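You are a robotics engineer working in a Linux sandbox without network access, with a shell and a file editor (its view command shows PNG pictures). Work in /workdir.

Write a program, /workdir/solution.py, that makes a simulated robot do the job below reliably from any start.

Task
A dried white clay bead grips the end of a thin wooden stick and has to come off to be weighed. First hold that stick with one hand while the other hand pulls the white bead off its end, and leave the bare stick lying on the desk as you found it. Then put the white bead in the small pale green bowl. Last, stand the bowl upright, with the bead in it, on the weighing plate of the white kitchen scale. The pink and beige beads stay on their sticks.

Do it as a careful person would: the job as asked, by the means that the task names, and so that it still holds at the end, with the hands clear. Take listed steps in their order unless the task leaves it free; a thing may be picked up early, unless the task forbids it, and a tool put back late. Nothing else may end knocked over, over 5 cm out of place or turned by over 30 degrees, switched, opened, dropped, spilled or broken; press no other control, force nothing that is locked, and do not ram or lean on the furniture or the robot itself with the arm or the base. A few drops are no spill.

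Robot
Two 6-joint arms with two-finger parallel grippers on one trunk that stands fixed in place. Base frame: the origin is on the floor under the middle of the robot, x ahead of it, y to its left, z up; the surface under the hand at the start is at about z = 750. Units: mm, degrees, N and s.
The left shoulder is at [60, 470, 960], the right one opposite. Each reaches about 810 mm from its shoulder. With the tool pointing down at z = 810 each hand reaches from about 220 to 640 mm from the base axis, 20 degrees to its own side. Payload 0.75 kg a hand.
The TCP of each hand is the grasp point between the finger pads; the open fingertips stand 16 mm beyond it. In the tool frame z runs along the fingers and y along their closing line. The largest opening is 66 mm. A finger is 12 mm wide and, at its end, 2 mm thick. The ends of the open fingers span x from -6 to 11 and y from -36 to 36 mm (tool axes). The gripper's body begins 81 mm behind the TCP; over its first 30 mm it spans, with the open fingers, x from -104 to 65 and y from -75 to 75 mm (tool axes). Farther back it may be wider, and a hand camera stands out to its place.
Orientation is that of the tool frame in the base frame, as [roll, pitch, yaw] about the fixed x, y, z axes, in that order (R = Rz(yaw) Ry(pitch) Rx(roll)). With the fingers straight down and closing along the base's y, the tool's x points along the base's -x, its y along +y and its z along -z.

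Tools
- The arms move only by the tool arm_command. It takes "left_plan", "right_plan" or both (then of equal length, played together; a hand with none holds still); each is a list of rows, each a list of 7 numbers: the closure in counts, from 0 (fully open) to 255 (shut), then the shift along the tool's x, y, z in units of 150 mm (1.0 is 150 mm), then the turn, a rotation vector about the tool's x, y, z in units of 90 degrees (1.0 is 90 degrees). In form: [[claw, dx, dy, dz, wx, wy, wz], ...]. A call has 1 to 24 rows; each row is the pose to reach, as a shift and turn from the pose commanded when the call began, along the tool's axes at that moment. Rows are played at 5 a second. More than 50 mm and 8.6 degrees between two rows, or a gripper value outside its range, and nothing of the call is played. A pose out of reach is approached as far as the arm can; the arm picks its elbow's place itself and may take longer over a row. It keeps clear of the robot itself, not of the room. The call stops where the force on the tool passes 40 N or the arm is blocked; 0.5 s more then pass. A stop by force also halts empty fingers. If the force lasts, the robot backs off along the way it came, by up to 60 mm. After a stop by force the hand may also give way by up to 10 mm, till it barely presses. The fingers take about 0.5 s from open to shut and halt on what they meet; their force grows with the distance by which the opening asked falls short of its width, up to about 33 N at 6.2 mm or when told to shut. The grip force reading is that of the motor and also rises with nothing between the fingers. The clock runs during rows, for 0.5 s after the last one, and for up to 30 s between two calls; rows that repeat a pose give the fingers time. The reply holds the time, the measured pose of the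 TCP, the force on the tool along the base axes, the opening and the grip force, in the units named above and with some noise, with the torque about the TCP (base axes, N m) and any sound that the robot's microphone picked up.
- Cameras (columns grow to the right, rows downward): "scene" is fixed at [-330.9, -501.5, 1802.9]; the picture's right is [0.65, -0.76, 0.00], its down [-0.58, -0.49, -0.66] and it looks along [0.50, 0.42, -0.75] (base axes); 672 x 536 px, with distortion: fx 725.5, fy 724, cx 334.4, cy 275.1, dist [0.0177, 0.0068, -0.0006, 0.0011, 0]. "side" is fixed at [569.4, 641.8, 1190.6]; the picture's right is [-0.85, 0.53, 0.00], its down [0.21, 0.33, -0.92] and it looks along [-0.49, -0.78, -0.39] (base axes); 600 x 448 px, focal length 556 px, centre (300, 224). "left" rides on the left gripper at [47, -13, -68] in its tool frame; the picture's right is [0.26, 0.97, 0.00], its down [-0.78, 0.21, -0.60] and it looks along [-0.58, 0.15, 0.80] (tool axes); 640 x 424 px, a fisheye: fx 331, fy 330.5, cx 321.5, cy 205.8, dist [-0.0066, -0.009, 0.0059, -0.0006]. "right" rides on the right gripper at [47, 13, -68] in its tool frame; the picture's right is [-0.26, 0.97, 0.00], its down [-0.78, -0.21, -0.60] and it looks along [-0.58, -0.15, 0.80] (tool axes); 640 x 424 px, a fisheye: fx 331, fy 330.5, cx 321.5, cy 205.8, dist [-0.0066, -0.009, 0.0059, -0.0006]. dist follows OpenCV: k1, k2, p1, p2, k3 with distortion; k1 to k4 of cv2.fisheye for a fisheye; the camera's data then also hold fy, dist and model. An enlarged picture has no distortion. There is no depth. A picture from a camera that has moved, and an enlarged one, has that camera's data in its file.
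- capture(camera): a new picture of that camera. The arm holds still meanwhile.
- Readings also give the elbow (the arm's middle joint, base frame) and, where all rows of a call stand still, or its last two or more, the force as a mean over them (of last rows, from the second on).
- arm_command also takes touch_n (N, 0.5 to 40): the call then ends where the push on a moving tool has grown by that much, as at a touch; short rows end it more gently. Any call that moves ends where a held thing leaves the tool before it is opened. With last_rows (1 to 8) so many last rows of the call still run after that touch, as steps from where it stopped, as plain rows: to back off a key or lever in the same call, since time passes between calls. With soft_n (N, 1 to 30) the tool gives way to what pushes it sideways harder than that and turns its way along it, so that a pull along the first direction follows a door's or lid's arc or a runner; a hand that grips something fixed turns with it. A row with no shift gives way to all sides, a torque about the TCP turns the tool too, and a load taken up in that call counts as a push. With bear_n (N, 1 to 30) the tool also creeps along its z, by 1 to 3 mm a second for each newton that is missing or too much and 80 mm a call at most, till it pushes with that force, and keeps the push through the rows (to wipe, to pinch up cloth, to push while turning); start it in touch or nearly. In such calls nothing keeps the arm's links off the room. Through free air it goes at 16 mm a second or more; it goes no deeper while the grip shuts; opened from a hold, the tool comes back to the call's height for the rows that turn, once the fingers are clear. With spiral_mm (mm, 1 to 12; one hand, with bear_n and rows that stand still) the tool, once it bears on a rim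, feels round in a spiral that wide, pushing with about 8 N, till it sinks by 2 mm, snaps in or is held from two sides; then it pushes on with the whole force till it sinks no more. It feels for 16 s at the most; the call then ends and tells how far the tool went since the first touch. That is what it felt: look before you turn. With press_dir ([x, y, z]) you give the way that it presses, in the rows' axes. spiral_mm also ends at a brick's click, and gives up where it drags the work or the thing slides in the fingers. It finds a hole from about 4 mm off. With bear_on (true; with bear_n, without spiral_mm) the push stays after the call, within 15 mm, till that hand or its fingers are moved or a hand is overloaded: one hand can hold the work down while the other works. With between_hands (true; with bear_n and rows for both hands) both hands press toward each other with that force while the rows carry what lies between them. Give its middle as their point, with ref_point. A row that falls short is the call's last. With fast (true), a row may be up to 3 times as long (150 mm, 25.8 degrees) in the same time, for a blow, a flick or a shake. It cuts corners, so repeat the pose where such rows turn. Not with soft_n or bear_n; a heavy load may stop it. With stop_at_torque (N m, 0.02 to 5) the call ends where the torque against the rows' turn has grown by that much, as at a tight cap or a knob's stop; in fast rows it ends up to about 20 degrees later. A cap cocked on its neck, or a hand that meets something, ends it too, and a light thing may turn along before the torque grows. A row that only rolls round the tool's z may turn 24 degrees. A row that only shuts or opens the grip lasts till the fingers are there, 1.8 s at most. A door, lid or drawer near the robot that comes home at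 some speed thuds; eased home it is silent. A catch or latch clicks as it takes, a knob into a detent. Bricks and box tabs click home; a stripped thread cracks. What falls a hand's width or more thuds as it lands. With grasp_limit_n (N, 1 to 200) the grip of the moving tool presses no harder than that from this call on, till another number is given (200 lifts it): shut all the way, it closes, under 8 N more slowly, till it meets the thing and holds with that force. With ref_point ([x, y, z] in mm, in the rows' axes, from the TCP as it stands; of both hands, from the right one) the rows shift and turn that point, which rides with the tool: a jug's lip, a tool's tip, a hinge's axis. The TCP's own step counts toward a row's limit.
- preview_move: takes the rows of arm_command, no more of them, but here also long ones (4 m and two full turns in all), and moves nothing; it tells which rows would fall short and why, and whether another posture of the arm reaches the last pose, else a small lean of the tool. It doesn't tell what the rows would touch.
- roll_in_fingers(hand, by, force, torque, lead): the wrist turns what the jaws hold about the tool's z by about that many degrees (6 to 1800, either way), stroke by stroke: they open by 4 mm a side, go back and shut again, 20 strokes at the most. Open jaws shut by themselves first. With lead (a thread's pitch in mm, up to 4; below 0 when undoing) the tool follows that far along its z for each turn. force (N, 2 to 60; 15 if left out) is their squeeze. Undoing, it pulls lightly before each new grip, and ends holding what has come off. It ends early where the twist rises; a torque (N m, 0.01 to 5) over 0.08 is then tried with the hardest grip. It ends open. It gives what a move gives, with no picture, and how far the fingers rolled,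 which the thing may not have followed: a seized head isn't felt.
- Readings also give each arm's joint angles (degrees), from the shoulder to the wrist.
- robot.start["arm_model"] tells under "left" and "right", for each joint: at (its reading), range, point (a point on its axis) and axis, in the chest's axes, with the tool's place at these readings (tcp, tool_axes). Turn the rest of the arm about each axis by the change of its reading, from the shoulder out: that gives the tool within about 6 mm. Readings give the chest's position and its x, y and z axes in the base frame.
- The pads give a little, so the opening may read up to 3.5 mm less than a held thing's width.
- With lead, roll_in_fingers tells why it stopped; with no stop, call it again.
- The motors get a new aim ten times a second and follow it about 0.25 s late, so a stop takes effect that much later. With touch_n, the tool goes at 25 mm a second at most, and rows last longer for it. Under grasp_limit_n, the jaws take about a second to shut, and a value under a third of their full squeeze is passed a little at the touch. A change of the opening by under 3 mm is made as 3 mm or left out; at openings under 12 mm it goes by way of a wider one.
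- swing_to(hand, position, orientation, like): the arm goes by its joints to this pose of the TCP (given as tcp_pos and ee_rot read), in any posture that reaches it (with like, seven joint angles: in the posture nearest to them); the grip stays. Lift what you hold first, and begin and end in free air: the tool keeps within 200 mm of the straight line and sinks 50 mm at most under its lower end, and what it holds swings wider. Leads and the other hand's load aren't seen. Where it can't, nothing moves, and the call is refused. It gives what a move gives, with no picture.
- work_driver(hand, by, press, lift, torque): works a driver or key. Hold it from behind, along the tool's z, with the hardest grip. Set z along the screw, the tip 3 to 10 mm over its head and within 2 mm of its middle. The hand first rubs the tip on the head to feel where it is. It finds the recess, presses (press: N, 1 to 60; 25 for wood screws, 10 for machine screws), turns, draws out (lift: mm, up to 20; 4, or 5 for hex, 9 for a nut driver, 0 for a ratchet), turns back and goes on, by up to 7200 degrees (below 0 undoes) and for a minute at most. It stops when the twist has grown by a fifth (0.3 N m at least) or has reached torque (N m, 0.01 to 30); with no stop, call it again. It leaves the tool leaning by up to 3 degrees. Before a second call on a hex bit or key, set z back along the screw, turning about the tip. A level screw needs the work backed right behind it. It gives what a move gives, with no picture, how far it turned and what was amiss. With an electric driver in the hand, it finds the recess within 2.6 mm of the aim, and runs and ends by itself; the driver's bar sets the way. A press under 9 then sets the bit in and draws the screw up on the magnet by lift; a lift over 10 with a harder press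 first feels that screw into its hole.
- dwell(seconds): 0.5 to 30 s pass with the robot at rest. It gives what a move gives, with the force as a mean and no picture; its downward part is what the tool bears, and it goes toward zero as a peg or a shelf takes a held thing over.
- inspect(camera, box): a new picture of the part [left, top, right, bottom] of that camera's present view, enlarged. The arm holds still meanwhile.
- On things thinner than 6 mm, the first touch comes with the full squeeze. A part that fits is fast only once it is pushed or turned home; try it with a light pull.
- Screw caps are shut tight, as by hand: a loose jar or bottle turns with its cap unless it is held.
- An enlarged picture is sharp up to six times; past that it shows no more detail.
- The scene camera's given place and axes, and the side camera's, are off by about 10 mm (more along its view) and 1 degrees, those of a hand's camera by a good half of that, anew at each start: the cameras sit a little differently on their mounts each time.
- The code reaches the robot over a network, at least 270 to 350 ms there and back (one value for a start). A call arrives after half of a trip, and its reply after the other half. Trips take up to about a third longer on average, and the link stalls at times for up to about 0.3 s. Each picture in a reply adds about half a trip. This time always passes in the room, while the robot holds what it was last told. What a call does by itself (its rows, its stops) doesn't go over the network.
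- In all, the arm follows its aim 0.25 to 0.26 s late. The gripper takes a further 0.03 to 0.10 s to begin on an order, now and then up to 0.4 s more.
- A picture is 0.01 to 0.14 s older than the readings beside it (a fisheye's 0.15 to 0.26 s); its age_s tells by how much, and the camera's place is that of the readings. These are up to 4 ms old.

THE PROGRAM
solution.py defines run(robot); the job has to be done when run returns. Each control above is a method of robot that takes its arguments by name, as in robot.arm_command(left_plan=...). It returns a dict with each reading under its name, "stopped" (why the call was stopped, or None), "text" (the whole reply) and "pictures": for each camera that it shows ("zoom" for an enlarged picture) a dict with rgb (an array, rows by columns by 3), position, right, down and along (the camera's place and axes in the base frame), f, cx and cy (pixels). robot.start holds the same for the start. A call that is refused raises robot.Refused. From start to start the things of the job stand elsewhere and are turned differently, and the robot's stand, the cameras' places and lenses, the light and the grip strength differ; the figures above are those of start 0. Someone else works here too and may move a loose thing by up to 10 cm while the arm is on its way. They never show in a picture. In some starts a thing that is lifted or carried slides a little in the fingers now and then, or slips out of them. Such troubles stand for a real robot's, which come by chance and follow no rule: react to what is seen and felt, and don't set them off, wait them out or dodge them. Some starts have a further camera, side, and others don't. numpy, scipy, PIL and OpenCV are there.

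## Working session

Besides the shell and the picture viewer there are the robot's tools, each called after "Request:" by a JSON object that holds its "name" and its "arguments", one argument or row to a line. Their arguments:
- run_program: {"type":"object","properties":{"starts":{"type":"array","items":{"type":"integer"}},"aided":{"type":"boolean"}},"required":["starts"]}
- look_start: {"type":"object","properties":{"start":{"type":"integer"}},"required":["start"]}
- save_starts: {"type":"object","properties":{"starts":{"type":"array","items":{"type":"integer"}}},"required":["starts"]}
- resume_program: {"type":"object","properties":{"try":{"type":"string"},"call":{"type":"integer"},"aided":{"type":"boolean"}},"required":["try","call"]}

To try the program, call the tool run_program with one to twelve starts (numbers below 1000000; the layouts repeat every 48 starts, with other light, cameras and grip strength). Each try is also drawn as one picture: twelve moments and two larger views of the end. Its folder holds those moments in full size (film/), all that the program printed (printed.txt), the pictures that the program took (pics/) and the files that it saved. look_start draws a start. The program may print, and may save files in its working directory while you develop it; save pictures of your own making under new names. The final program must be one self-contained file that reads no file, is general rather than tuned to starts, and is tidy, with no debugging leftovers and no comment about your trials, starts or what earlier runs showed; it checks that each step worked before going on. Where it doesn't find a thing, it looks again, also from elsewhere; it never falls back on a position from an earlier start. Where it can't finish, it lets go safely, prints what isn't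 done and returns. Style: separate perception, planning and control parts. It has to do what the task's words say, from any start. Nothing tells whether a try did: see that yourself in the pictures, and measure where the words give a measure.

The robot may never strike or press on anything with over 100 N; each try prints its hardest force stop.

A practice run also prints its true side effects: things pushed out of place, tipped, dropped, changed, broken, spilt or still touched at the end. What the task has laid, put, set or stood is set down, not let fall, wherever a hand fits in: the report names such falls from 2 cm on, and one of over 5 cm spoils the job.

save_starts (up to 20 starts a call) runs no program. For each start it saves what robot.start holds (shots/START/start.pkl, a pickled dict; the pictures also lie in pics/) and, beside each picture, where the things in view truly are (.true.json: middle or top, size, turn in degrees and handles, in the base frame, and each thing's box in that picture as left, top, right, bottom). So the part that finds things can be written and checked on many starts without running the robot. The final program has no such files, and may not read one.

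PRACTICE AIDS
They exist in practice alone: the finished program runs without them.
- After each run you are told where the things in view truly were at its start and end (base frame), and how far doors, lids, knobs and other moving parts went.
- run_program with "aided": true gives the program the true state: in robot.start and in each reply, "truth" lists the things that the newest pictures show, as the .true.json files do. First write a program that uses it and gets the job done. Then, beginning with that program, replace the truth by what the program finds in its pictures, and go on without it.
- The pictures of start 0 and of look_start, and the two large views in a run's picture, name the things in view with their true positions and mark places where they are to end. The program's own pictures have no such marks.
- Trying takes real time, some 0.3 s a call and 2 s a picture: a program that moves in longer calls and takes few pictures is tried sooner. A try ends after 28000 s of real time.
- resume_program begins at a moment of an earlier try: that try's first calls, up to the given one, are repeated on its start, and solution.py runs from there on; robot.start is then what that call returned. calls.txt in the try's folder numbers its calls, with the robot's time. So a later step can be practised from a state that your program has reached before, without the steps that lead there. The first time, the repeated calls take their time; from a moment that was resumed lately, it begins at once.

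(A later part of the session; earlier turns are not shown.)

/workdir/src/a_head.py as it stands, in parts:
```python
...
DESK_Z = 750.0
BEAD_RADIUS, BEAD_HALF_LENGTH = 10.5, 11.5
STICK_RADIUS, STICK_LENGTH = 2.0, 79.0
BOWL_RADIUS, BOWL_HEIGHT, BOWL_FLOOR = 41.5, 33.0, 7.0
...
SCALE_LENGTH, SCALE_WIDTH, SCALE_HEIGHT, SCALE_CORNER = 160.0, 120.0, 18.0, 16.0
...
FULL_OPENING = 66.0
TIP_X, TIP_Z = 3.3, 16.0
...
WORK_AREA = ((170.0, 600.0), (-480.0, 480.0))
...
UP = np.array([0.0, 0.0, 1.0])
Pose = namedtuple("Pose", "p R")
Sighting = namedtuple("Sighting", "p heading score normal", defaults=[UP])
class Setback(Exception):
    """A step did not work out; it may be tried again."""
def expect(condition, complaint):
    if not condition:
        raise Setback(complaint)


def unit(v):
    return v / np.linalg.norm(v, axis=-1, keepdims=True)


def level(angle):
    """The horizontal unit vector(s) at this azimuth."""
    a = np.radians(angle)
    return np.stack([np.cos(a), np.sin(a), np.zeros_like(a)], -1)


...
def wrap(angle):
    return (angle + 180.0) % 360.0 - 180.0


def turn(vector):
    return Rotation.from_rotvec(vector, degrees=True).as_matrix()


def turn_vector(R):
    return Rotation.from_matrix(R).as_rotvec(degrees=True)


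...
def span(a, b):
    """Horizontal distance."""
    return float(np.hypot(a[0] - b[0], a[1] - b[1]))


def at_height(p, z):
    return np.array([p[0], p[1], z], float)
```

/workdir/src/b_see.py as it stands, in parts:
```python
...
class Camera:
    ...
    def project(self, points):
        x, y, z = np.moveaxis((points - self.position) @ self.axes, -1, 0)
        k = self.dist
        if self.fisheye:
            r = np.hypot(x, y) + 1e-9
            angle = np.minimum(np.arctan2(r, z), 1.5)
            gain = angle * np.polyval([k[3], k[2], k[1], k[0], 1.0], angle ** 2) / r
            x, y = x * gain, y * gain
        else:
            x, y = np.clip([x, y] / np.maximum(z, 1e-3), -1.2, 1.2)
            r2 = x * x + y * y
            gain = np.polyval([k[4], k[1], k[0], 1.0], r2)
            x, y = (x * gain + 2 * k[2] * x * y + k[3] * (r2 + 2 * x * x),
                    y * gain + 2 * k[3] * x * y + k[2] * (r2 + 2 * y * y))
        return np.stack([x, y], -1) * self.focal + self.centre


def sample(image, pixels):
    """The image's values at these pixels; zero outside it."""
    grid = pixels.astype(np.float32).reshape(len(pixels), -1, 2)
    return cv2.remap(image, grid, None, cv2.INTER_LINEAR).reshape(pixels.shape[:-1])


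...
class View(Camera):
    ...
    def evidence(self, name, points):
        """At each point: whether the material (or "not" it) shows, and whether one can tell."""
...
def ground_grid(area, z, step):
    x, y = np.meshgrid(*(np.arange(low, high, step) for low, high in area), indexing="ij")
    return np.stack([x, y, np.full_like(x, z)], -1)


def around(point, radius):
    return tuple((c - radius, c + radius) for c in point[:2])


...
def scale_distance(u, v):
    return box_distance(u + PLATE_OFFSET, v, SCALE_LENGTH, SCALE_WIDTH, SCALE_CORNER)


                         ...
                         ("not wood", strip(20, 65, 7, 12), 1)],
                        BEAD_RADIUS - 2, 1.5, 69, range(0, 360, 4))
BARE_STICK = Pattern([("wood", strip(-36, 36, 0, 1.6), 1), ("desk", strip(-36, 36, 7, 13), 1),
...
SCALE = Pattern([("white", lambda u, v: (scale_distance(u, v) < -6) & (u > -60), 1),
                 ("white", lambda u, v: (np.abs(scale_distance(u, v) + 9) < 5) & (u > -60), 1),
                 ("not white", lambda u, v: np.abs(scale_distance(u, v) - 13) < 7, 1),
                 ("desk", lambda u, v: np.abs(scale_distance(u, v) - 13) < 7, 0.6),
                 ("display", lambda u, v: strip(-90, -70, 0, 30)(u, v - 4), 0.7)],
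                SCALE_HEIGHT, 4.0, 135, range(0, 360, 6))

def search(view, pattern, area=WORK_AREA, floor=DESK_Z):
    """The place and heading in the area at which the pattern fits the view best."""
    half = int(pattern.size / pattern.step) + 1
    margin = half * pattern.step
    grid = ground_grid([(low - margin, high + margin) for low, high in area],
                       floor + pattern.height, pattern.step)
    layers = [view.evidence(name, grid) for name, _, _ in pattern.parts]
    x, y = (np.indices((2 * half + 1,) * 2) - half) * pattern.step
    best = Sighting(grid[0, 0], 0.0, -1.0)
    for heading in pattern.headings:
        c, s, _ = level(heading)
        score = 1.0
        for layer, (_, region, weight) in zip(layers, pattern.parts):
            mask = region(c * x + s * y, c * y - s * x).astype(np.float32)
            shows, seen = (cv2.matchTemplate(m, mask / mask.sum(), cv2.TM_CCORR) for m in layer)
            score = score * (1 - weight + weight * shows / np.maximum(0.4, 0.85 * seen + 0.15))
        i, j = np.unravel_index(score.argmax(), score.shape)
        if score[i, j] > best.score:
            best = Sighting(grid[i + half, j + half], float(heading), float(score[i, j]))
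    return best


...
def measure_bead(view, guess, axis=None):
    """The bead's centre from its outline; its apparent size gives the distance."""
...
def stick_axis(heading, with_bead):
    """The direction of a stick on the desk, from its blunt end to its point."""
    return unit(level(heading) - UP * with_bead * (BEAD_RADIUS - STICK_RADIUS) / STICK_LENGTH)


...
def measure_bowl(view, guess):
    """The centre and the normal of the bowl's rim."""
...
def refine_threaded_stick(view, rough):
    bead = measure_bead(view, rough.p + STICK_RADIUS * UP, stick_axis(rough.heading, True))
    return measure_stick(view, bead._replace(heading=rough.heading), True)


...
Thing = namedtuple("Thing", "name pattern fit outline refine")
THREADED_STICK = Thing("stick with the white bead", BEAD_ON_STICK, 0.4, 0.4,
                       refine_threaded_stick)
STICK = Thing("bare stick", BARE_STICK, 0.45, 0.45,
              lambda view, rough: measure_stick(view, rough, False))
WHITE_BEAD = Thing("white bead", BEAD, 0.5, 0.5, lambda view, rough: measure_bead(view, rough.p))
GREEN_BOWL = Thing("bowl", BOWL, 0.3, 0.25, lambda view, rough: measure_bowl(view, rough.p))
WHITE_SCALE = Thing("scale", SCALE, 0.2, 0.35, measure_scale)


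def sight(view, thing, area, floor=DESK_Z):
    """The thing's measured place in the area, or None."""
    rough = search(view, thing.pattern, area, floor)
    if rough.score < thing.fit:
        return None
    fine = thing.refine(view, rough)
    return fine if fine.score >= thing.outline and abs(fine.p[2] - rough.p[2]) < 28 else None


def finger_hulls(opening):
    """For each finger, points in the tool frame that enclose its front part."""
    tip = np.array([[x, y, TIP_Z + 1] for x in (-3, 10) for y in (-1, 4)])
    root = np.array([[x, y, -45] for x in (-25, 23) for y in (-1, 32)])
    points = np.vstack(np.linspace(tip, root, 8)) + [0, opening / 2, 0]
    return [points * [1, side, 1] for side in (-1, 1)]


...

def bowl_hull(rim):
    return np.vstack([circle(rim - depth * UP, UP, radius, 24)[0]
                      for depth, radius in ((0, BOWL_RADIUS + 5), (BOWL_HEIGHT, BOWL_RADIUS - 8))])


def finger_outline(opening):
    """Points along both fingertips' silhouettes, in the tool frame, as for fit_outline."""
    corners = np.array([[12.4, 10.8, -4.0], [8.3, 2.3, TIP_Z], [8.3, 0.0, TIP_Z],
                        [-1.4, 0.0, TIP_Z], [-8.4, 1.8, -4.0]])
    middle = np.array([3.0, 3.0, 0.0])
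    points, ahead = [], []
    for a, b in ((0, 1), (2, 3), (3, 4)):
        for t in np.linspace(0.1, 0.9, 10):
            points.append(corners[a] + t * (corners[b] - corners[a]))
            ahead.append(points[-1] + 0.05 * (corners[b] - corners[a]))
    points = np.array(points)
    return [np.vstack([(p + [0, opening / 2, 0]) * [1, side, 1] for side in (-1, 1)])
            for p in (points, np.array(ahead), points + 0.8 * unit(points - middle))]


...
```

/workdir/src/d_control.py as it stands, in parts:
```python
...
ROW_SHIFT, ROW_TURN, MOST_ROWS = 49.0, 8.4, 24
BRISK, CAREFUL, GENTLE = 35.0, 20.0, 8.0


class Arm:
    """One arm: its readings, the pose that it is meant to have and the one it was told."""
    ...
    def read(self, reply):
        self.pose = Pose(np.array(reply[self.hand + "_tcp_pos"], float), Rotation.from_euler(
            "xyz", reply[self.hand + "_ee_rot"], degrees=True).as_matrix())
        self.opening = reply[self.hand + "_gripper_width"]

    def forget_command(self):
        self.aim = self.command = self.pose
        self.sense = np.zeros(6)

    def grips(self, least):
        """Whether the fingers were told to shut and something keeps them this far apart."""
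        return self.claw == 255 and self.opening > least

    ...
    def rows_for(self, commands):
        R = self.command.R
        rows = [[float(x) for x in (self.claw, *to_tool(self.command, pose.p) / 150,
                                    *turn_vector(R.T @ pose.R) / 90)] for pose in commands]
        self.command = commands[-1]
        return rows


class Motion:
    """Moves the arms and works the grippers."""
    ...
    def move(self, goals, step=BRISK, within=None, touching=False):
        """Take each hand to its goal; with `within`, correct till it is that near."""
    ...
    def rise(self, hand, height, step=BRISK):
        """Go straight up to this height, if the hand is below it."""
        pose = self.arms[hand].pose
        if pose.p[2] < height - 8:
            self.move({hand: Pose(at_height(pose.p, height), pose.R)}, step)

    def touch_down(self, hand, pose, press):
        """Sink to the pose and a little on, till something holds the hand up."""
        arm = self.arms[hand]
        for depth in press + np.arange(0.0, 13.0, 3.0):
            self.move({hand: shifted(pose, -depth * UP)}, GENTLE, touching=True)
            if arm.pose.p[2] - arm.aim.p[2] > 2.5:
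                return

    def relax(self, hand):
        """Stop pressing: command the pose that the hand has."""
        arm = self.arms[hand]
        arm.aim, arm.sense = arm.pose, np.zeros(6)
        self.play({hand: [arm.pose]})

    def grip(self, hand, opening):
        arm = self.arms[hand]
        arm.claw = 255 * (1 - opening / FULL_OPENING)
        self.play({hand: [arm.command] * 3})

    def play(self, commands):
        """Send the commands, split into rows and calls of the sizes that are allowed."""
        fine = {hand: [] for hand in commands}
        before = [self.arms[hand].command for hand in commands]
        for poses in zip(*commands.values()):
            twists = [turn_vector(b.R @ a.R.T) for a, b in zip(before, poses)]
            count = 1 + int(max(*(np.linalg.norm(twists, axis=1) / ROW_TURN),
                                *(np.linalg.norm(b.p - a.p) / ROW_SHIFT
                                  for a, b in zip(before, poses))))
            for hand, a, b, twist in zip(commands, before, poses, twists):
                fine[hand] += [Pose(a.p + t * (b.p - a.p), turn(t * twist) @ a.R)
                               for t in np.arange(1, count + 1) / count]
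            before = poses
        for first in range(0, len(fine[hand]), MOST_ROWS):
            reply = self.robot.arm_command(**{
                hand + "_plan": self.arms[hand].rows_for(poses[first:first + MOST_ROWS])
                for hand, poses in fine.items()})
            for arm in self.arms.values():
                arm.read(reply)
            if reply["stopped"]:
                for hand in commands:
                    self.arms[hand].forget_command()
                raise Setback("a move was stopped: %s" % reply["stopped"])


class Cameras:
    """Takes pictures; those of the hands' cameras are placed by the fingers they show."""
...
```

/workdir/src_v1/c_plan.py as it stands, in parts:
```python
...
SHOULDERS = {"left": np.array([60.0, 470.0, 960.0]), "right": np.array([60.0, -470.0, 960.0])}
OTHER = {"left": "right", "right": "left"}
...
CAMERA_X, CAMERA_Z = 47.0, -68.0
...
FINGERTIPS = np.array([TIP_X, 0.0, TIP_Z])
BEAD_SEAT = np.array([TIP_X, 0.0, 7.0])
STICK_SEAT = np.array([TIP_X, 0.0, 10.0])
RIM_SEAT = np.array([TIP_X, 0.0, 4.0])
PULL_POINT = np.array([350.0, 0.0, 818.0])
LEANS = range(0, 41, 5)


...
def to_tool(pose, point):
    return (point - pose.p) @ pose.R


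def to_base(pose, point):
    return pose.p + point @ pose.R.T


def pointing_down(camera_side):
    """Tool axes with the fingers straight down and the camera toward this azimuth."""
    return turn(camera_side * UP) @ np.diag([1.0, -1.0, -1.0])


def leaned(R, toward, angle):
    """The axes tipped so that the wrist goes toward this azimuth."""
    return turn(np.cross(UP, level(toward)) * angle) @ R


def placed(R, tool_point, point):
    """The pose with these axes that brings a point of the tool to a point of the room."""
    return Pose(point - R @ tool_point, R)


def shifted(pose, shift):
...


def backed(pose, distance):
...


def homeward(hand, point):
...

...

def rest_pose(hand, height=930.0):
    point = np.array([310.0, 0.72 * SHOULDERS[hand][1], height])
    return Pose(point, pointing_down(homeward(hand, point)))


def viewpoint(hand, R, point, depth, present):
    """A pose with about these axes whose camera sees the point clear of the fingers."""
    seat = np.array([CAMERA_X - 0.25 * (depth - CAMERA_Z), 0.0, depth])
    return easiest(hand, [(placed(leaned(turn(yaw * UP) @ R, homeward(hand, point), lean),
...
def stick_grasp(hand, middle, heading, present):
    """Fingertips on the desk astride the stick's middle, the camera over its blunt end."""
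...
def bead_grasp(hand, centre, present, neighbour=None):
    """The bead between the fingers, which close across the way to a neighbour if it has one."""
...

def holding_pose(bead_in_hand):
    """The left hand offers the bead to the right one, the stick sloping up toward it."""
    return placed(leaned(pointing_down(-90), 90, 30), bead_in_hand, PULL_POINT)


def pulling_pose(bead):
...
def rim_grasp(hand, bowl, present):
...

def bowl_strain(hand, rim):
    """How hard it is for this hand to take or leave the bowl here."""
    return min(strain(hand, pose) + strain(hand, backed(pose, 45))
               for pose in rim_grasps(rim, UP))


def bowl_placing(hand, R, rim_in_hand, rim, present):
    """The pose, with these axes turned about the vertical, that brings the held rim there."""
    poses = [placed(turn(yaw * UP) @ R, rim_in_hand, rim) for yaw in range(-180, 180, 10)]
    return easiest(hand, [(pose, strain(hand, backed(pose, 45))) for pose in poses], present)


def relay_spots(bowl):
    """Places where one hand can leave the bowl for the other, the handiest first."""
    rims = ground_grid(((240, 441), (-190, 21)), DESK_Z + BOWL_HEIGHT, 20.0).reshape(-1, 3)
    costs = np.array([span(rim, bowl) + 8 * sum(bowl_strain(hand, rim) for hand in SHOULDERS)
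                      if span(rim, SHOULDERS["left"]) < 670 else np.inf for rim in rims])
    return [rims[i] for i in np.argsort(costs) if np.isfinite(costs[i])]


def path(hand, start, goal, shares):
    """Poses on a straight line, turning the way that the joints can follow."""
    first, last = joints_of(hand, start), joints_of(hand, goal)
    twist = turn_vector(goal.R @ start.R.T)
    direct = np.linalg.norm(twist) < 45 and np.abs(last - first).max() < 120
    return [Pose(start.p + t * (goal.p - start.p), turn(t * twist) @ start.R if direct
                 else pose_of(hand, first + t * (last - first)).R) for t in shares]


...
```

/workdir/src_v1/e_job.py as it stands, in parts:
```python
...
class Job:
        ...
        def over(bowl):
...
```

```bash
cd /workdir; python3 - <<'E'
s=open('src/b_see.py').read()
s=s.replace('''WHITE_SCALE = Thing("scale", SCALE, 0.2, 0.35, measure_scale)''','''WHITE_SCALE = Thing("scale", SCALE, 0.3, 0.35, measure_scale)''')
a=s.index('def sight(view, thing, area'); b=s.index('def finger_hulls(')
s=s[:a]+'''def sight(view, thing, point, radius):
    """The thing's measured place near this point and at about its height, or None."""
    rough = search(view, thing.pattern, around(point, radius), point[2])
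    if rough.score < thing.fit:
        return None
    fine = thing.refine(view, rough)
    return fine if fine.score >= thing.outline and abs(fine.p[2] - rough.p[2]) < 28 else None


'''+s[b:]
s=s.replace('''def search(view, pattern, area=WORK_AREA, floor=DESK_Z):
    """The place and heading in the area at which the pattern fits the view best."""''','''def search(view, pattern, area, z):
    """The place and heading in the area, at this height, that fit the pattern best."""''')
s=s.replace('''    grid = ground_grid([(low - margin, high + margin) for low, high in area],
                       floor + pattern.height, pattern.step)
''','''    grid = ground_grid([(low - margin, high + margin) for low, high in area], z, pattern.step)
''')
s=s.replace('''    bead = measure_bead(view, rough.p + STICK_RADIUS * UP, stick_axis(rough.heading, True))''','''    bead = measure_bead(view, rough.p, stick_axis(rough.heading, True))''')
s=s.replace('BEAD_RADIUS - 2, 1.5, 69','BEAD_RADIUS - 1, 1.5, 69')
s=s.replace('''def sample(image, pixels):''','''    def along_ray(self, point, z):
        """The point at this height that the picture shows in the same place."""
        return self.position + (point - self.position) * (
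            (z - self.position[2]) / (point[2] - self.position[2]))


def sample(image, pixels):''').replace('''        return np.stack([x, y], -1) * self.focal + self.centre


    def along_ray''','''        return np.stack([x, y], -1) * self.focal + self.centre

    def along_ray''')
a=s.index('def bowl_hull(rim):'); b=s.index('def finger_outline(opening):')
s=s[:a]+s[b:]
s=s.replace('''def finger_hulls(opening):''','''def bare_desk(view, point, radius):
    """What part of the disc round this point of the desk is seen to be bare."""
    disc = ground_grid(around(point, radius), DESK_Z, 3.0).reshape(-1, 3)
    shows, _ = view.evidence("desk", disc[np.hypot(*(disc - point)[:, :2].T) < radius])
    return float((shows > 0.5).mean())


def finger_hulls(opening):''')
open('src/b_see.py','w').write(s)

s=open('src/c_plan.py').read()
s=s.replace('''BEAD_SEAT = np.array([TIP_X, 0.0, 7.0])
STICK_SEAT = np.array([TIP_X, 0.0, 10.0])
RIM_SEAT = np.array([TIP_X, 0.0, 4.0])
PULL_POINT = np.array([350.0, 0.0, 818.0])
LEANS = range(0, 41, 5)
''','''BEAD_SEAT = np.array([TIP_X, 0.0, 3.5])
STICK_SEAT = np.array([TIP_X, 0.0, 10.0])
RIM_SEAT = np.array([TIP_X, 0.0, -1.0])
LEANS = range(0, 41, 5)
# Things are carried low, so that a slip does little harm; empty hands travel higher.
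BEAD_CARRY_Z, CARRY_GAP, TRAVEL_Z = 811.0, 19.0, 835.0
# How far from its shoulder a hand takes the bowl, and how far it does so with ease.
BOWL_REACH, EASY_REACH = 650.0, 620.0
''')
s=s.replace('''def rest_pose(hand, height=930.0):
    point = np.array([310.0, 0.72 * SHOULDERS[hand][1], height])
    return Pose(point, pointing_down(homeward(hand, point)))


def viewpoint(hand, R, point, depth, present):
    """A pose with about these axes whose camera sees the point clear of the fingers."""
    seat = np.array([CAMERA_X - 0.25 * (depth - CAMERA_Z), 0.0, depth])''','''def rest_pose(hand):
    point = np.array([310.0, 0.72 * SHOULDERS[hand][1], 930.0])
    return Pose(point, pointing_down(homeward(hand, point)))


def waiting_pose(hand, x):
    """Out of the other hand's way with the bead."""
    point = np.array([x, 0.45 * SHOULDERS[hand][1], BEAD_CARRY_Z])
    return placed(pointing_down(homeward(hand, point) + 180), BEAD_SEAT, point)


def viewpoint(hand, R, point, depth, present, slant=0.25):
    """A pose with about these axes whose camera sees the point from this far beyond the TCP.

    With the usual slant the point shows above the fingertips, with more between them.
    """
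    seat = np.array([CAMERA_X - slant * (depth - CAMERA_Z), 0.0, depth])''')
s=s.replace('''def holding_pose(bead_in_hand):
    """The left hand offers the bead to the right one, the stick sloping up toward it."""
    return placed(leaned(pointing_down(-90), 90, 30), bead_in_hand, PULL_POINT)
''','''def meeting_point(stick):
    """Where the bead is pulled off: over the place that the stick leaves free."""
    return np.clip(stick - [0, 35, 0], [340, -50, BEAD_CARRY_Z + 2], [450, 40, BEAD_CARRY_Z + 2])


def holding_pose(bead_in_hand, bead):
    """The left hand offers the bead to the right one, the stick sloping up toward it."""
    return placed(leaned(pointing_down(-90), 90, 30), bead_in_hand, bead)
''')
a=s.index('def bowl_strain('); b=s.index('def bowl_placing(')
s=s[:a]+s[b:]
a=s.index('def relay_spots('); b=s.index('def path(')
s=s[:a]+'''def stretch(hand, *points):
    return max(span(point, SHOULDERS[hand]) for point in points)


def handiest(*points):
    return min(SHOULDERS, key=lambda hand: stretch(hand, *points))


def relay_spots(bowl, obstacles):
    """Points of the desk where one hand can leave the bowl for the other, the nearest first."""
    spots = ground_grid(((255, 441), (-140, 141)), DESK_Z, 10.0).reshape(-1, 3)
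    return sorted((spot for spot in spots
                   if max(stretch(hand, spot) for hand in SHOULDERS) < EASY_REACH
                   and all(span(spot, point) > BOWL_RADIUS + 28 for point in obstacles)),
                  key=lambda spot: span(spot, bowl))


'''+s[b:]
open('src/c_plan.py','w').write(s)

s=open('src/d_control.py').read()
s=s.replace('''BRISK, CAREFUL, GENTLE = 35.0, 20.0, 8.0
''','''BRISK, CAREFUL, GENTLE = 35.0, 20.0, 8.0
# Shut fingers that stay this far apart hold something, or hold the bead.
THIN, THICK = 0.6, 12.0
''')
s=s.replace('''    def touch_down(self, hand, pose, press):
        """Sink to the pose and a little on, till something holds the hand up."""
        arm = self.arms[hand]
        for depth in press + np.arange(0.0, 13.0, 3.0):
            self.move({hand: shifted(pose, -depth * UP)}, GENTLE, touching=True)
            if arm.pose.p[2] - arm.aim.p[2] > 2.5:
                return

    def relax(self, hand):
        """Stop pressing: command the pose that the hand has."""
        arm = self.arms[hand]
        arm.aim, arm.sense = arm.pose, np.zeros(6)
        self.play({hand: [arm.pose]})

    def grip(self, hand, opening):
        arm = self.arms[hand]
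        arm.claw = 255 * (1 - opening / FULL_OPENING)
        self.play({hand: [arm.command] * 3})
''','''    def touch_down(self, hand, pose, beyond=18.0):
        """Sink to the pose and on, till something holds the hand up; then stop pressing."""
        arm = self.arms[hand]
        for depth in np.arange(2.0, beyond, 3.0):
            self.move({hand: shifted(pose, -depth * UP)}, GENTLE, touching=True)
            if arm.pose.p[2] - arm.aim.p[2] > 2.8:
                arm.aim, arm.sense = arm.pose, np.zeros(6)
                self.play({hand: [shifted(arm.pose, -1.0 * UP)]})
                return
        raise Setback("nothing was felt under the hand")

    def grip(self, hand, opening):
        arm, claw = self.arms[hand], 255 * (1 - opening / FULL_OPENING)
        if claw != arm.claw or opening and abs(arm.opening - opening) > 4:
            arm.claw = claw
            self.play({hand: [arm.command] * 3})
''')
s=s.replace('''            reply = self.robot.arm_command(**{
                hand + "_plan": self.arms[hand].rows_for(poses[first:first + MOST_ROWS])
                for hand, poses in fine.items()})
            for arm in self.arms.values():
                arm.read(reply)
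            if reply["stopped"]:
                for hand in commands:
                    self.arms[hand].forget_command()
                raise Setback("a move was stopped: %s" % reply["stopped"])
''','''            self.send({hand: poses[first:first + MOST_ROWS] for hand, poses in fine.items()})

    def send(self, commands):
        try:
            reply = self.robot.arm_command(**{hand + "_plan": self.arms[hand].rows_for(poses)
                                              for hand, poses in commands.items()})
        except self.robot.Refused as refusal:
            raise Setback("a move was refused (%s)" % refusal)
        for hand, arm in self.arms.items():
            arm.read(reply)
            if hand in commands and reply["stopped"]:
                arm.forget_command()
            elif hand in commands:
                arm.command = commands[hand][-1]
        expect(not reply["stopped"], reply["stopped"])
''')
s=s.replace('''        rows = [[float(x) for x in (self.claw, *to_tool(self.command, pose.p) / 150,
                                    *turn_vector(R.T @ pose.R) / 90)] for pose in commands]
        self.command = commands[-1]
        return rows
''','''        return [[float(x) for x in (self.claw, *to_tool(self.command, pose.p) / 150,
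                                    *turn_vector(R.T @ pose.R) / 90)] for pose in commands]
''')
open('src/d_control.py','w').write(s)
E
cat > src/e_scout.py <<'E'


class Scout:
    """Moves the hands' cameras to find things, and remembers where they were seen."""

    def __init__(self, motion, cameras):
        self.motion, self.arms, self.cameras = motion, motion.arms, cameras
        self.seen = {}

    def note(self, thing, point):
        """Remember a place where the thing ought to be."""
        self.seen[thing.name] = Sighting(point, 0.0, 0.0)

    def place_of(self, thing):
        return self.seen[thing.name].p

    def look(self, hand, thing, point, radius):
        sighting = sight(self.cameras.view(hand), thing, point, radius)
        if sighting:
            self.seen[thing.name] = sighting
        return sighting

    def leads(self, thing):
        """Places to look: where the thing was, what the fixed cameras suggest, all over."""
        z = DESK_Z + thing.pattern.height
        if thing.name in self.seen:
            yield at_height(self.place_of(thing), z)
        for camera in self.cameras.fixed:
            rough = search(self.cameras.view(camera), thing.pattern, WORK_AREA, z)
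            if rough.score > 0.1:
                yield rough.p
        yield from ground_grid(((280, 480), (-320, 321)), z, 160.0).swapaxes(0, 1).reshape(-1, 3)

    def overlook(self, hand, point):
        """Take the hand's camera to where it sees the surroundings of this point."""
        arm = self.arms[hand]
        depth, slant = (110.0, 0.25) if arm.grips(THICK) else (165.0, 0.47)
        pose = viewpoint(hand, pointing_down(homeward(hand, point)), point, depth, arm.pose, slant)
        self.make_room(hand)
        self.lift(hand)
        if not arm.grips(THIN):
            self.motion.grip(hand, FULL_OPENING)
        self.motion.move({hand: pose})

    def find(self, thing, hand=None):
        """Look for the thing with this hand's camera, or with the nearer one."""
        for point in self.leads(thing):
            looker = hand or handiest(point)
            if stretch(looker, point) < 800:
                self.overlook(looker, point)
                sighting = self.look(looker, thing, point, 120)
                if sighting:
                    return sighting
        raise Setback("the %s is not to be seen" % thing.name)

    def close_in(self, hand, thing, sighting, axes_for, depths):
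        """Look from nearer and nearer, while the thing stays put; None if it is lost to sight."""
        stage = 0
        for _ in range(len(depths) + 6):
            self.motion.move({hand: viewpoint(hand, axes_for(sighting), sighting.p,
                                              depths[stage], self.arms[hand].pose)})
            latest = self.look(hand, thing, sighting.p, 35 + depths[stage] / 2)
            if not latest:
                return None
            change, sighting = span(latest.p, sighting.p), latest
            if change < 3 + depths[stage] / 10:
                stage += 1
            elif change > 15:
                stage = 0
            if stage == len(depths):
                return sighting
        raise Setback("the %s does not stay in one place" % thing.name)

    def approach(self, hand, thing, axes_for, depths):
        """Close in on the thing where it was last seen, or else where it is found anew."""
        self.make_room(hand)
        self.lift(hand)
        sighting = (self.close_in(hand, thing, self.seen[thing.name], axes_for, depths)
                    or self.close_in(hand, thing, self.find(thing, hand), axes_for, depths))
        expect(sighting, "the %s went out of sight" % thing.name)
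        return sighting

    def scale_from_afar(self, point):
        """The weighing plate's place by the scene camera; good for telling changes only."""
        view = self.cameras.view("scene")
        scale = sight(view, WHITE_SCALE, point, 160)
        return scale and scale._replace(p=view.along_ray(scale.p, point[2]))

    def lift(self, hand):
        self.motion.rise(hand, BEAD_CARRY_Z + 3 if self.arms[hand].grips(THICK) else TRAVEL_Z)

    def make_room(self, hand):
        """Take the other hand to its own side."""
        other = OTHER[hand]
        arm = self.arms[other]
        goal = waiting_pose(other, arm.aim.p[0]) if arm.grips(THICK) else rest_pose(other)
        if span(arm.pose.p, goal.p) > 20:
            self.lift(other)
            self.motion.move({other: goal})
E
git mv 2>/dev/null; rm src/e_job.py; cat > src/f_job.py <<'E'


# ======================================================================================
# The job
# ======================================================================================

MOST_SETBACKS = 10
PLATE_Z = DESK_Z + SCALE_HEIGHT
# A stick on the desk: the point under its middle, and the way that its pointed end lies.
Lie = namedtuple("Lie", "middle heading")
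# The hands' poses when both had hold, and the direction in which the bead comes off.
Pull = namedtuple("Pull", "left right axis")
# The bowl in a hand: its rim's centre there, the hand's axes when it stood, and that place.
Hold = namedtuple("Hold", "seat R rim floor")


class Job:
    """The steps of the job. Each starts from whatever a failed attempt has left behind."""

    def __init__(self, robot):
        self.motion = Motion(robot)
        self.arms = self.motion.arms
        self.scout = Scout(self.motion, Cameras(robot, self.arms))
        self.steps = {self.pull_bead: "pull the white bead off its stick",
                      self.return_stick: "lay the bare stick where it was",
                      self.put_bead: "put the bead in the bowl",
                      self.weigh_bowl: "stand the bowl on the scale"}
        self.done = set()
        self.stick_home = self.bead_in_left = self.pull = self.hold = None

    def run(self):
        setbacks = 0
        while self.left_to_do() and setbacks < MOST_SETBACKS:
            step = self.left_to_do()[0]
            if self.attempt(self.steps[step], step):
                self.done.add(step)
            else:
                setbacks += 1
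        for hand in self.arms:
            self.attempt("let go", self.let_go, hand)
            self.attempt("clear the desk", self.scout.make_room, OTHER[hand])
        for step in self.left_to_do():
            print("Not done: %s." % self.steps[step])

    def left_to_do(self):
        return [step for step in self.steps if step not in self.done]

    @staticmethod
    def attempt(purpose, action, *arguments):
        try:
            action(*arguments)
            return True
        except Setback as setback:
            print("While trying to %s: %s." % (purpose, setback))
            return False

    def let_go(self, hand):
        """Lower whatever the hand still holds till it rests, and open the fingers."""
        arm = self.arms[hand]
        if arm.grips(THIN):
            self.motion.touch_down(hand, arm.pose, arm.pose.p[2] - DESK_Z)
            self.motion.grip(hand, arm.opening + 14)
            self.motion.move({hand: backed(arm.pose, 35)}, GENTLE)

    # ---- The stick -----------------------------------------------------------------

    def lie_of(self, thing, stick):
        if thing is THREADED_STICK:
            return Lie(stick.p + STICK_LENGTH / 2 * level(stick.heading) - BEAD_RADIUS * UP,
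                       stick.heading)
        carried = level(self.stick_home.heading) + level(90.0)
        return Lie(at_height(stick.p, self.stick_home.middle[2]),
                   stick.heading + 180 * (level(stick.heading) @ carried < 0))

    def pick_stick(self, thing):
        """Take the stick, which has just been seen, by its middle with the left hand."""
        arm = self.arms["left"]

        def grasp(stick):
            return stick_grasp("left", *self.lie_of(thing, stick), arm.pose)

        self.motion.grip("left", 40)
        stick = self.scout.approach("left", thing, lambda stick: grasp(stick).R, (70.0, 42.0))
        pose = grasp(stick)
        self.motion.grip("left", 20)
        self.motion.move({"left": backed(pose, 14)}, CAREFUL, within=2)
        self.motion.touch_down("left", pose)
        self.bead_in_left = to_tool(arm.pose, stick.p)
        self.motion.grip("left", 0)
        expect(arm.grips(THIN), "the fingers missed the stick")
        self.stick_home = self.stick_home or self.lie_of(thing, stick)
        self.motion.move({"left": shifted(pose, 28 * UP)}, GENTLE)

    def lay_stick(self):
        arm = self.arms["left"]
        pose = stick_grasp("left", *self.stick_home, arm.pose)
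        self.scout.note(STICK, self.stick_home.middle)
        self.motion.move({"left": shifted(pose, 36 * UP)}, CAREFUL)
        self.motion.move({"left": shifted(pose, 12 * UP)}, CAREFUL, within=3)
        expect(arm.grips(THIN), "the stick slipped out of the fingers")
        self.motion.touch_down("left", pose)
        self.motion.grip("left", 14)
        self.motion.move({"left": shifted(pose, 25 * UP)}, GENTLE)

    def stick_is_home(self):
        lie = self.lie_of(STICK, self.scout.find(STICK, "left"))
        return (span(lie.middle, self.stick_home.middle) < 25
                and abs(wrap(lie.heading - self.stick_home.heading)) < 15)

    def return_stick(self):
        if not self.arms["left"].grips(THIN):
            if self.stick_is_home():
                return
            self.pick_stick(STICK)
        self.lay_stick()
        expect(self.stick_is_home(), "the stick does not lie as it did")

    # ---- The pull ------------------------------------------------------------------

    def take_bead(self):
        """Offer the bead to the right hand and grip it; False if it has left the stick."""
        left, right = self.arms["left"], self.arms["right"]
        meeting = meeting_point(self.stick_home.middle)
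        self.motion.grip("right", 44)
        self.motion.move({"left": holding_pose(self.bead_in_left, meeting),
                          "right": backed(pulling_pose(meeting), 130)}, within=5)
        expect(left.grips(THIN), "the stick slipped out of the fingers")
        bead = self.scout.close_in("right", WHITE_BEAD, Sighting(meeting, 0.0, 0.0),
                                   lambda bead: pulling_pose(bead.p).R, (70.0, 36.0, 22.0))
        expect(left.grips(THIN), "the stick slipped out of the fingers")
        if not bead and self.pull:
            return False
        if not bead or np.linalg.norm(bead.p - meeting) > 27:
            self.scout.make_room("left")
            self.lay_stick()
            raise Setback("the stick has slid in the fingers")
        self.motion.move({"right": pulling_pose(bead.p)}, GENTLE, within=1.5)
        self.pull = Pull(left.pose, right.pose,
                         left.pose.R @ unit(self.bead_in_left - STICK_SEAT))
        self.motion.grip("right", 0)
        expect(right.grips(THICK), "the fingers missed the bead")
        return True

    def catch_stick(self):
        """Bring a stick that went along with the bead back between the left fingers."""
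        self.motion.grip("left", 24)
        self.motion.move({"left": backed(self.pull.left, -4),
                          "right": shifted(self.pull.right, 45 * self.pull.axis)}, CAREFUL)
        self.motion.move({"right": self.pull.right}, GENTLE, within=2)
        self.motion.grip("left", 0)
        return self.arms["left"].grips(THIN)

    def draw_bead(self):
        left, right = self.arms["left"], self.arms["right"]

        def parted():
            return (right.pose.p - self.pull.right.p
                    - left.pose.p + self.pull.left.p) @ self.pull.axis > 22

        for travel in (32, 60, 90):
            if not parted():
                self.motion.move({"right": shifted(self.pull.right, travel * self.pull.axis)},
                                 GENTLE, touching=True)
        expect(parted(), "the bead sits too tight")
        self.scout.make_room("left")
        expect(right.grips(THICK) and left.grips(THIN), "a hand lost its hold in the pull")

    def pull_bead(self):
        left, right = self.arms["left"], self.arms["right"]
        if GREEN_BOWL.name not in self.scout.seen:
            self.scout.find(GREEN_BOWL, "right")
        if right.grips(THICK):
            on_stick = left.grips(THIN) or self.catch_stick()
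        else:
            if not left.grips(THIN):
                self.scout.find(THREADED_STICK, "left")
                self.pick_stick(THREADED_STICK)
            on_stick = self.take_bead()
        if on_stick:
            self.draw_bead()

    # ---- The bead ------------------------------------------------------------------

    def fetch_bead(self):
        """Pick up the loose bead; gives the hand, or None if the bead lies in the bowl."""
        bead, bowl = self.scout.find(WHITE_BEAD), self.scout.find(GREEN_BOWL)
        if span(bead.p, bowl.p) < BOWL_RADIUS - BEAD_RADIUS:
            return None
        hand = handiest(bead.p, bowl.p)
        if stretch(hand, bead.p, bowl.p) > BOWL_REACH or self.floor_under(bowl.p) > DESK_Z:
            self.relay_bowl(handiest(bowl.p))
            hand = handiest(bead.p)
        arm = self.arms[hand]

        def grasp(bead):
            return bead_grasp(hand, bead.p + 5 * UP, arm.pose, self.scout.place_of(GREEN_BOWL))

        bead = self.scout.approach(hand, WHITE_BEAD, lambda bead: grasp(bead).R, (110.0,))
        if self.scout.look(hand, THREADED_STICK, bead.p, 10):
            self.done.clear()
            raise Setback("the bead is still on its stick")
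        self.motion.grip(hand, 40)
        pose = grasp(self.scout.approach(hand, WHITE_BEAD, lambda bead: grasp(bead).R,
                                         (60.0, 36.0)))
        self.motion.move({hand: backed(pose, 20)}, CAREFUL, within=2)
        self.motion.move({hand: pose}, GENTLE)
        self.motion.grip(hand, 0)
        expect(arm.grips(THICK), "the fingers missed the bead")
        return hand

    def put_bead(self):
        hand = next((hand for hand, arm in self.arms.items() if arm.grips(THICK)), None)
        hand = hand or self.fetch_bead()
        if hand is None:
            return
        arm = self.arms[hand]

        def inside(bowl):
            depth = BOWL_HEIGHT - BOWL_FLOOR - BEAD_RADIUS - 5
            return bead_grasp(hand, bowl.p - depth * bowl.normal, arm.pose)

        bowl = self.scout.approach(hand, GREEN_BOWL, lambda bowl: inside(bowl).R, (32.0,))
        pose = inside(bowl)
        self.motion.move({hand: shifted(pose, 30 * UP)}, CAREFUL, within=3)
        self.motion.move({hand: pose}, GENTLE)
        latest = measure_bowl(self.scout.cameras.view(hand), bowl.p)
        expect(latest.score > 0.15 and span(latest.p, bowl.p) < 14, "the bowl was moved")
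        self.motion.grip(hand, 30)
        self.motion.move({hand: shifted(pose, 45 * UP)}, CAREFUL)
        self.check_bowl(hand, pose.R, bowl.p)

    # ---- The bowl ------------------------------------------------------------------

    def check_bowl(self, hand, R, rim):
        """Look down at the bowl: it must be there, and the bead in it once it has been put."""
        self.motion.grip(hand, FULL_OPENING)
        self.motion.move({hand: viewpoint(hand, R, rim, 120.0, self.arms[hand].pose, 0.32)})
        view = self.scout.cameras.view(hand)
        bowl = sight(view, GREEN_BOWL, rim, 60) or self.scout.find(GREEN_BOWL, hand)
        self.scout.seen[GREEN_BOWL.name] = bowl
        middle = bowl.p - (BOWL_HEIGHT - BOWL_FLOOR - BEAD_RADIUS) * UP
        if not sight(view, WHITE_BEAD, middle, 22):
            self.done.discard(self.put_bead)
            raise Setback("the bead is not in the bowl")
        self.scout.note(WHITE_BEAD, middle)
        return bowl

    def floor_under(self, point):
        scale = self.scout.seen.get(WHITE_SCALE.name)
        on_scale = scale and scale_distance(*(point - scale.p) @ turn(scale.heading * UP)[:, :2]) < 0
        return PLATE_Z if on_scale else DESK_Z

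    def pick_bowl(self, hand):
        arm = self.arms[hand]
        bowl = self.scout.approach(hand, GREEN_BOWL,
                                   lambda bowl: rim_grasp(hand, bowl, arm.pose).R, (110.0, 55.0))
        self.motion.grip(hand, 22)
        self.motion.move({hand: backed(rim_grasp(hand, bowl, arm.pose), 32)}, CAREFUL, within=2.5)
        latest = self.scout.look(hand, GREEN_BOWL, bowl.p, 40)
        expect(latest and span(latest.p, bowl.p) < 7, "the bowl was moved")
        self.motion.move({hand: rim_grasp(hand, latest, arm.pose)}, GENTLE, within=2)
        self.hold = Hold(to_tool(arm.pose, latest.p), arm.pose.R, latest.p,
                         self.floor_under(latest.p))
        self.motion.grip(hand, 0)
        expect(arm.grips(THIN), "the fingers missed the bowl")
        self.hover_bowl(hand, at_height(latest.p, self.hold.floor))

    def standing_pose(self, hand, spot):
        """The pose in which the held bowl stands on this point of the desk or the scale."""
        seat, R, rim, floor = self.hold
        return bowl_placing(hand, R, seat, spot + (rim[2] - floor) * UP, self.arms[hand].pose)

    def hover_bowl(self, hand, spot):
        """Bring the bowl just above the spot and see how it sits in the fingers there."""
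        arm = self.arms[hand]
        self.motion.move({hand: shifted(self.standing_pose(hand, spot), CARRY_GAP * UP)},
                         CAREFUL, within=4)
        expect(arm.grips(THIN), "the bowl slipped out of the fingers")
        held = measure_bowl(self.scout.cameras.view(hand), to_base(arm.pose, self.hold.seat))
        if held.score > 0.25:
            self.hold = self.hold._replace(seat=to_tool(arm.pose, held.p))
        self.scout.note(GREEN_BOWL, at_height(spot, self.hold.rim[2]))

    def set_bowl_down(self, hand, spot):
        """Stand the hovering bowl on the spot and draw the fingers off its rim."""
        arm = self.arms[hand]
        self.motion.touch_down(hand, self.standing_pose(hand, spot))
        rim = to_base(arm.pose, self.hold.seat)
        self.scout.note(GREEN_BOWL, rim)
        self.motion.grip(hand, 18)
        self.motion.move({hand: backed(arm.pose, 45)}, GENTLE)
        return rim

    def relay_bowl(self, hand):
        """Stand the bowl on bare desk where both hands reach it."""
        bowl = self.scout.place_of(GREEN_BOWL)
        middle, heading = self.stick_home
        obstacles = [middle + along * level(heading) for along in (-40, 0, 40)]
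        if span(self.scout.place_of(WHITE_BEAD), bowl) > BOWL_RADIUS:
            obstacles.append(self.scout.place_of(WHITE_BEAD))
        spots = [spot for spot in relay_spots(bowl, obstacles)]
        expect(spots, "there is no place to hand the bowl over")
        self.scout.overlook(hand, spots[0])
        view = self.scout.cameras.view(hand)
        spot = max(spots, key=lambda spot: min(bare_desk(view, spot, BOWL_RADIUS + 8), 0.9))
        expect(bare_desk(view, spot, BOWL_RADIUS + 8) > 0.6, "the desk is not free for the bowl")
        self.pick_bowl(hand)
        self.hover_bowl(hand, at_height(self.hold.rim, self.hold.floor))
        self.hover_bowl(hand, spot)
        self.set_bowl_down(hand, spot)

    def weigh_bowl(self):
        pass


def run(robot):
    Job(robot).run()
E
```

```text
(no output)
```

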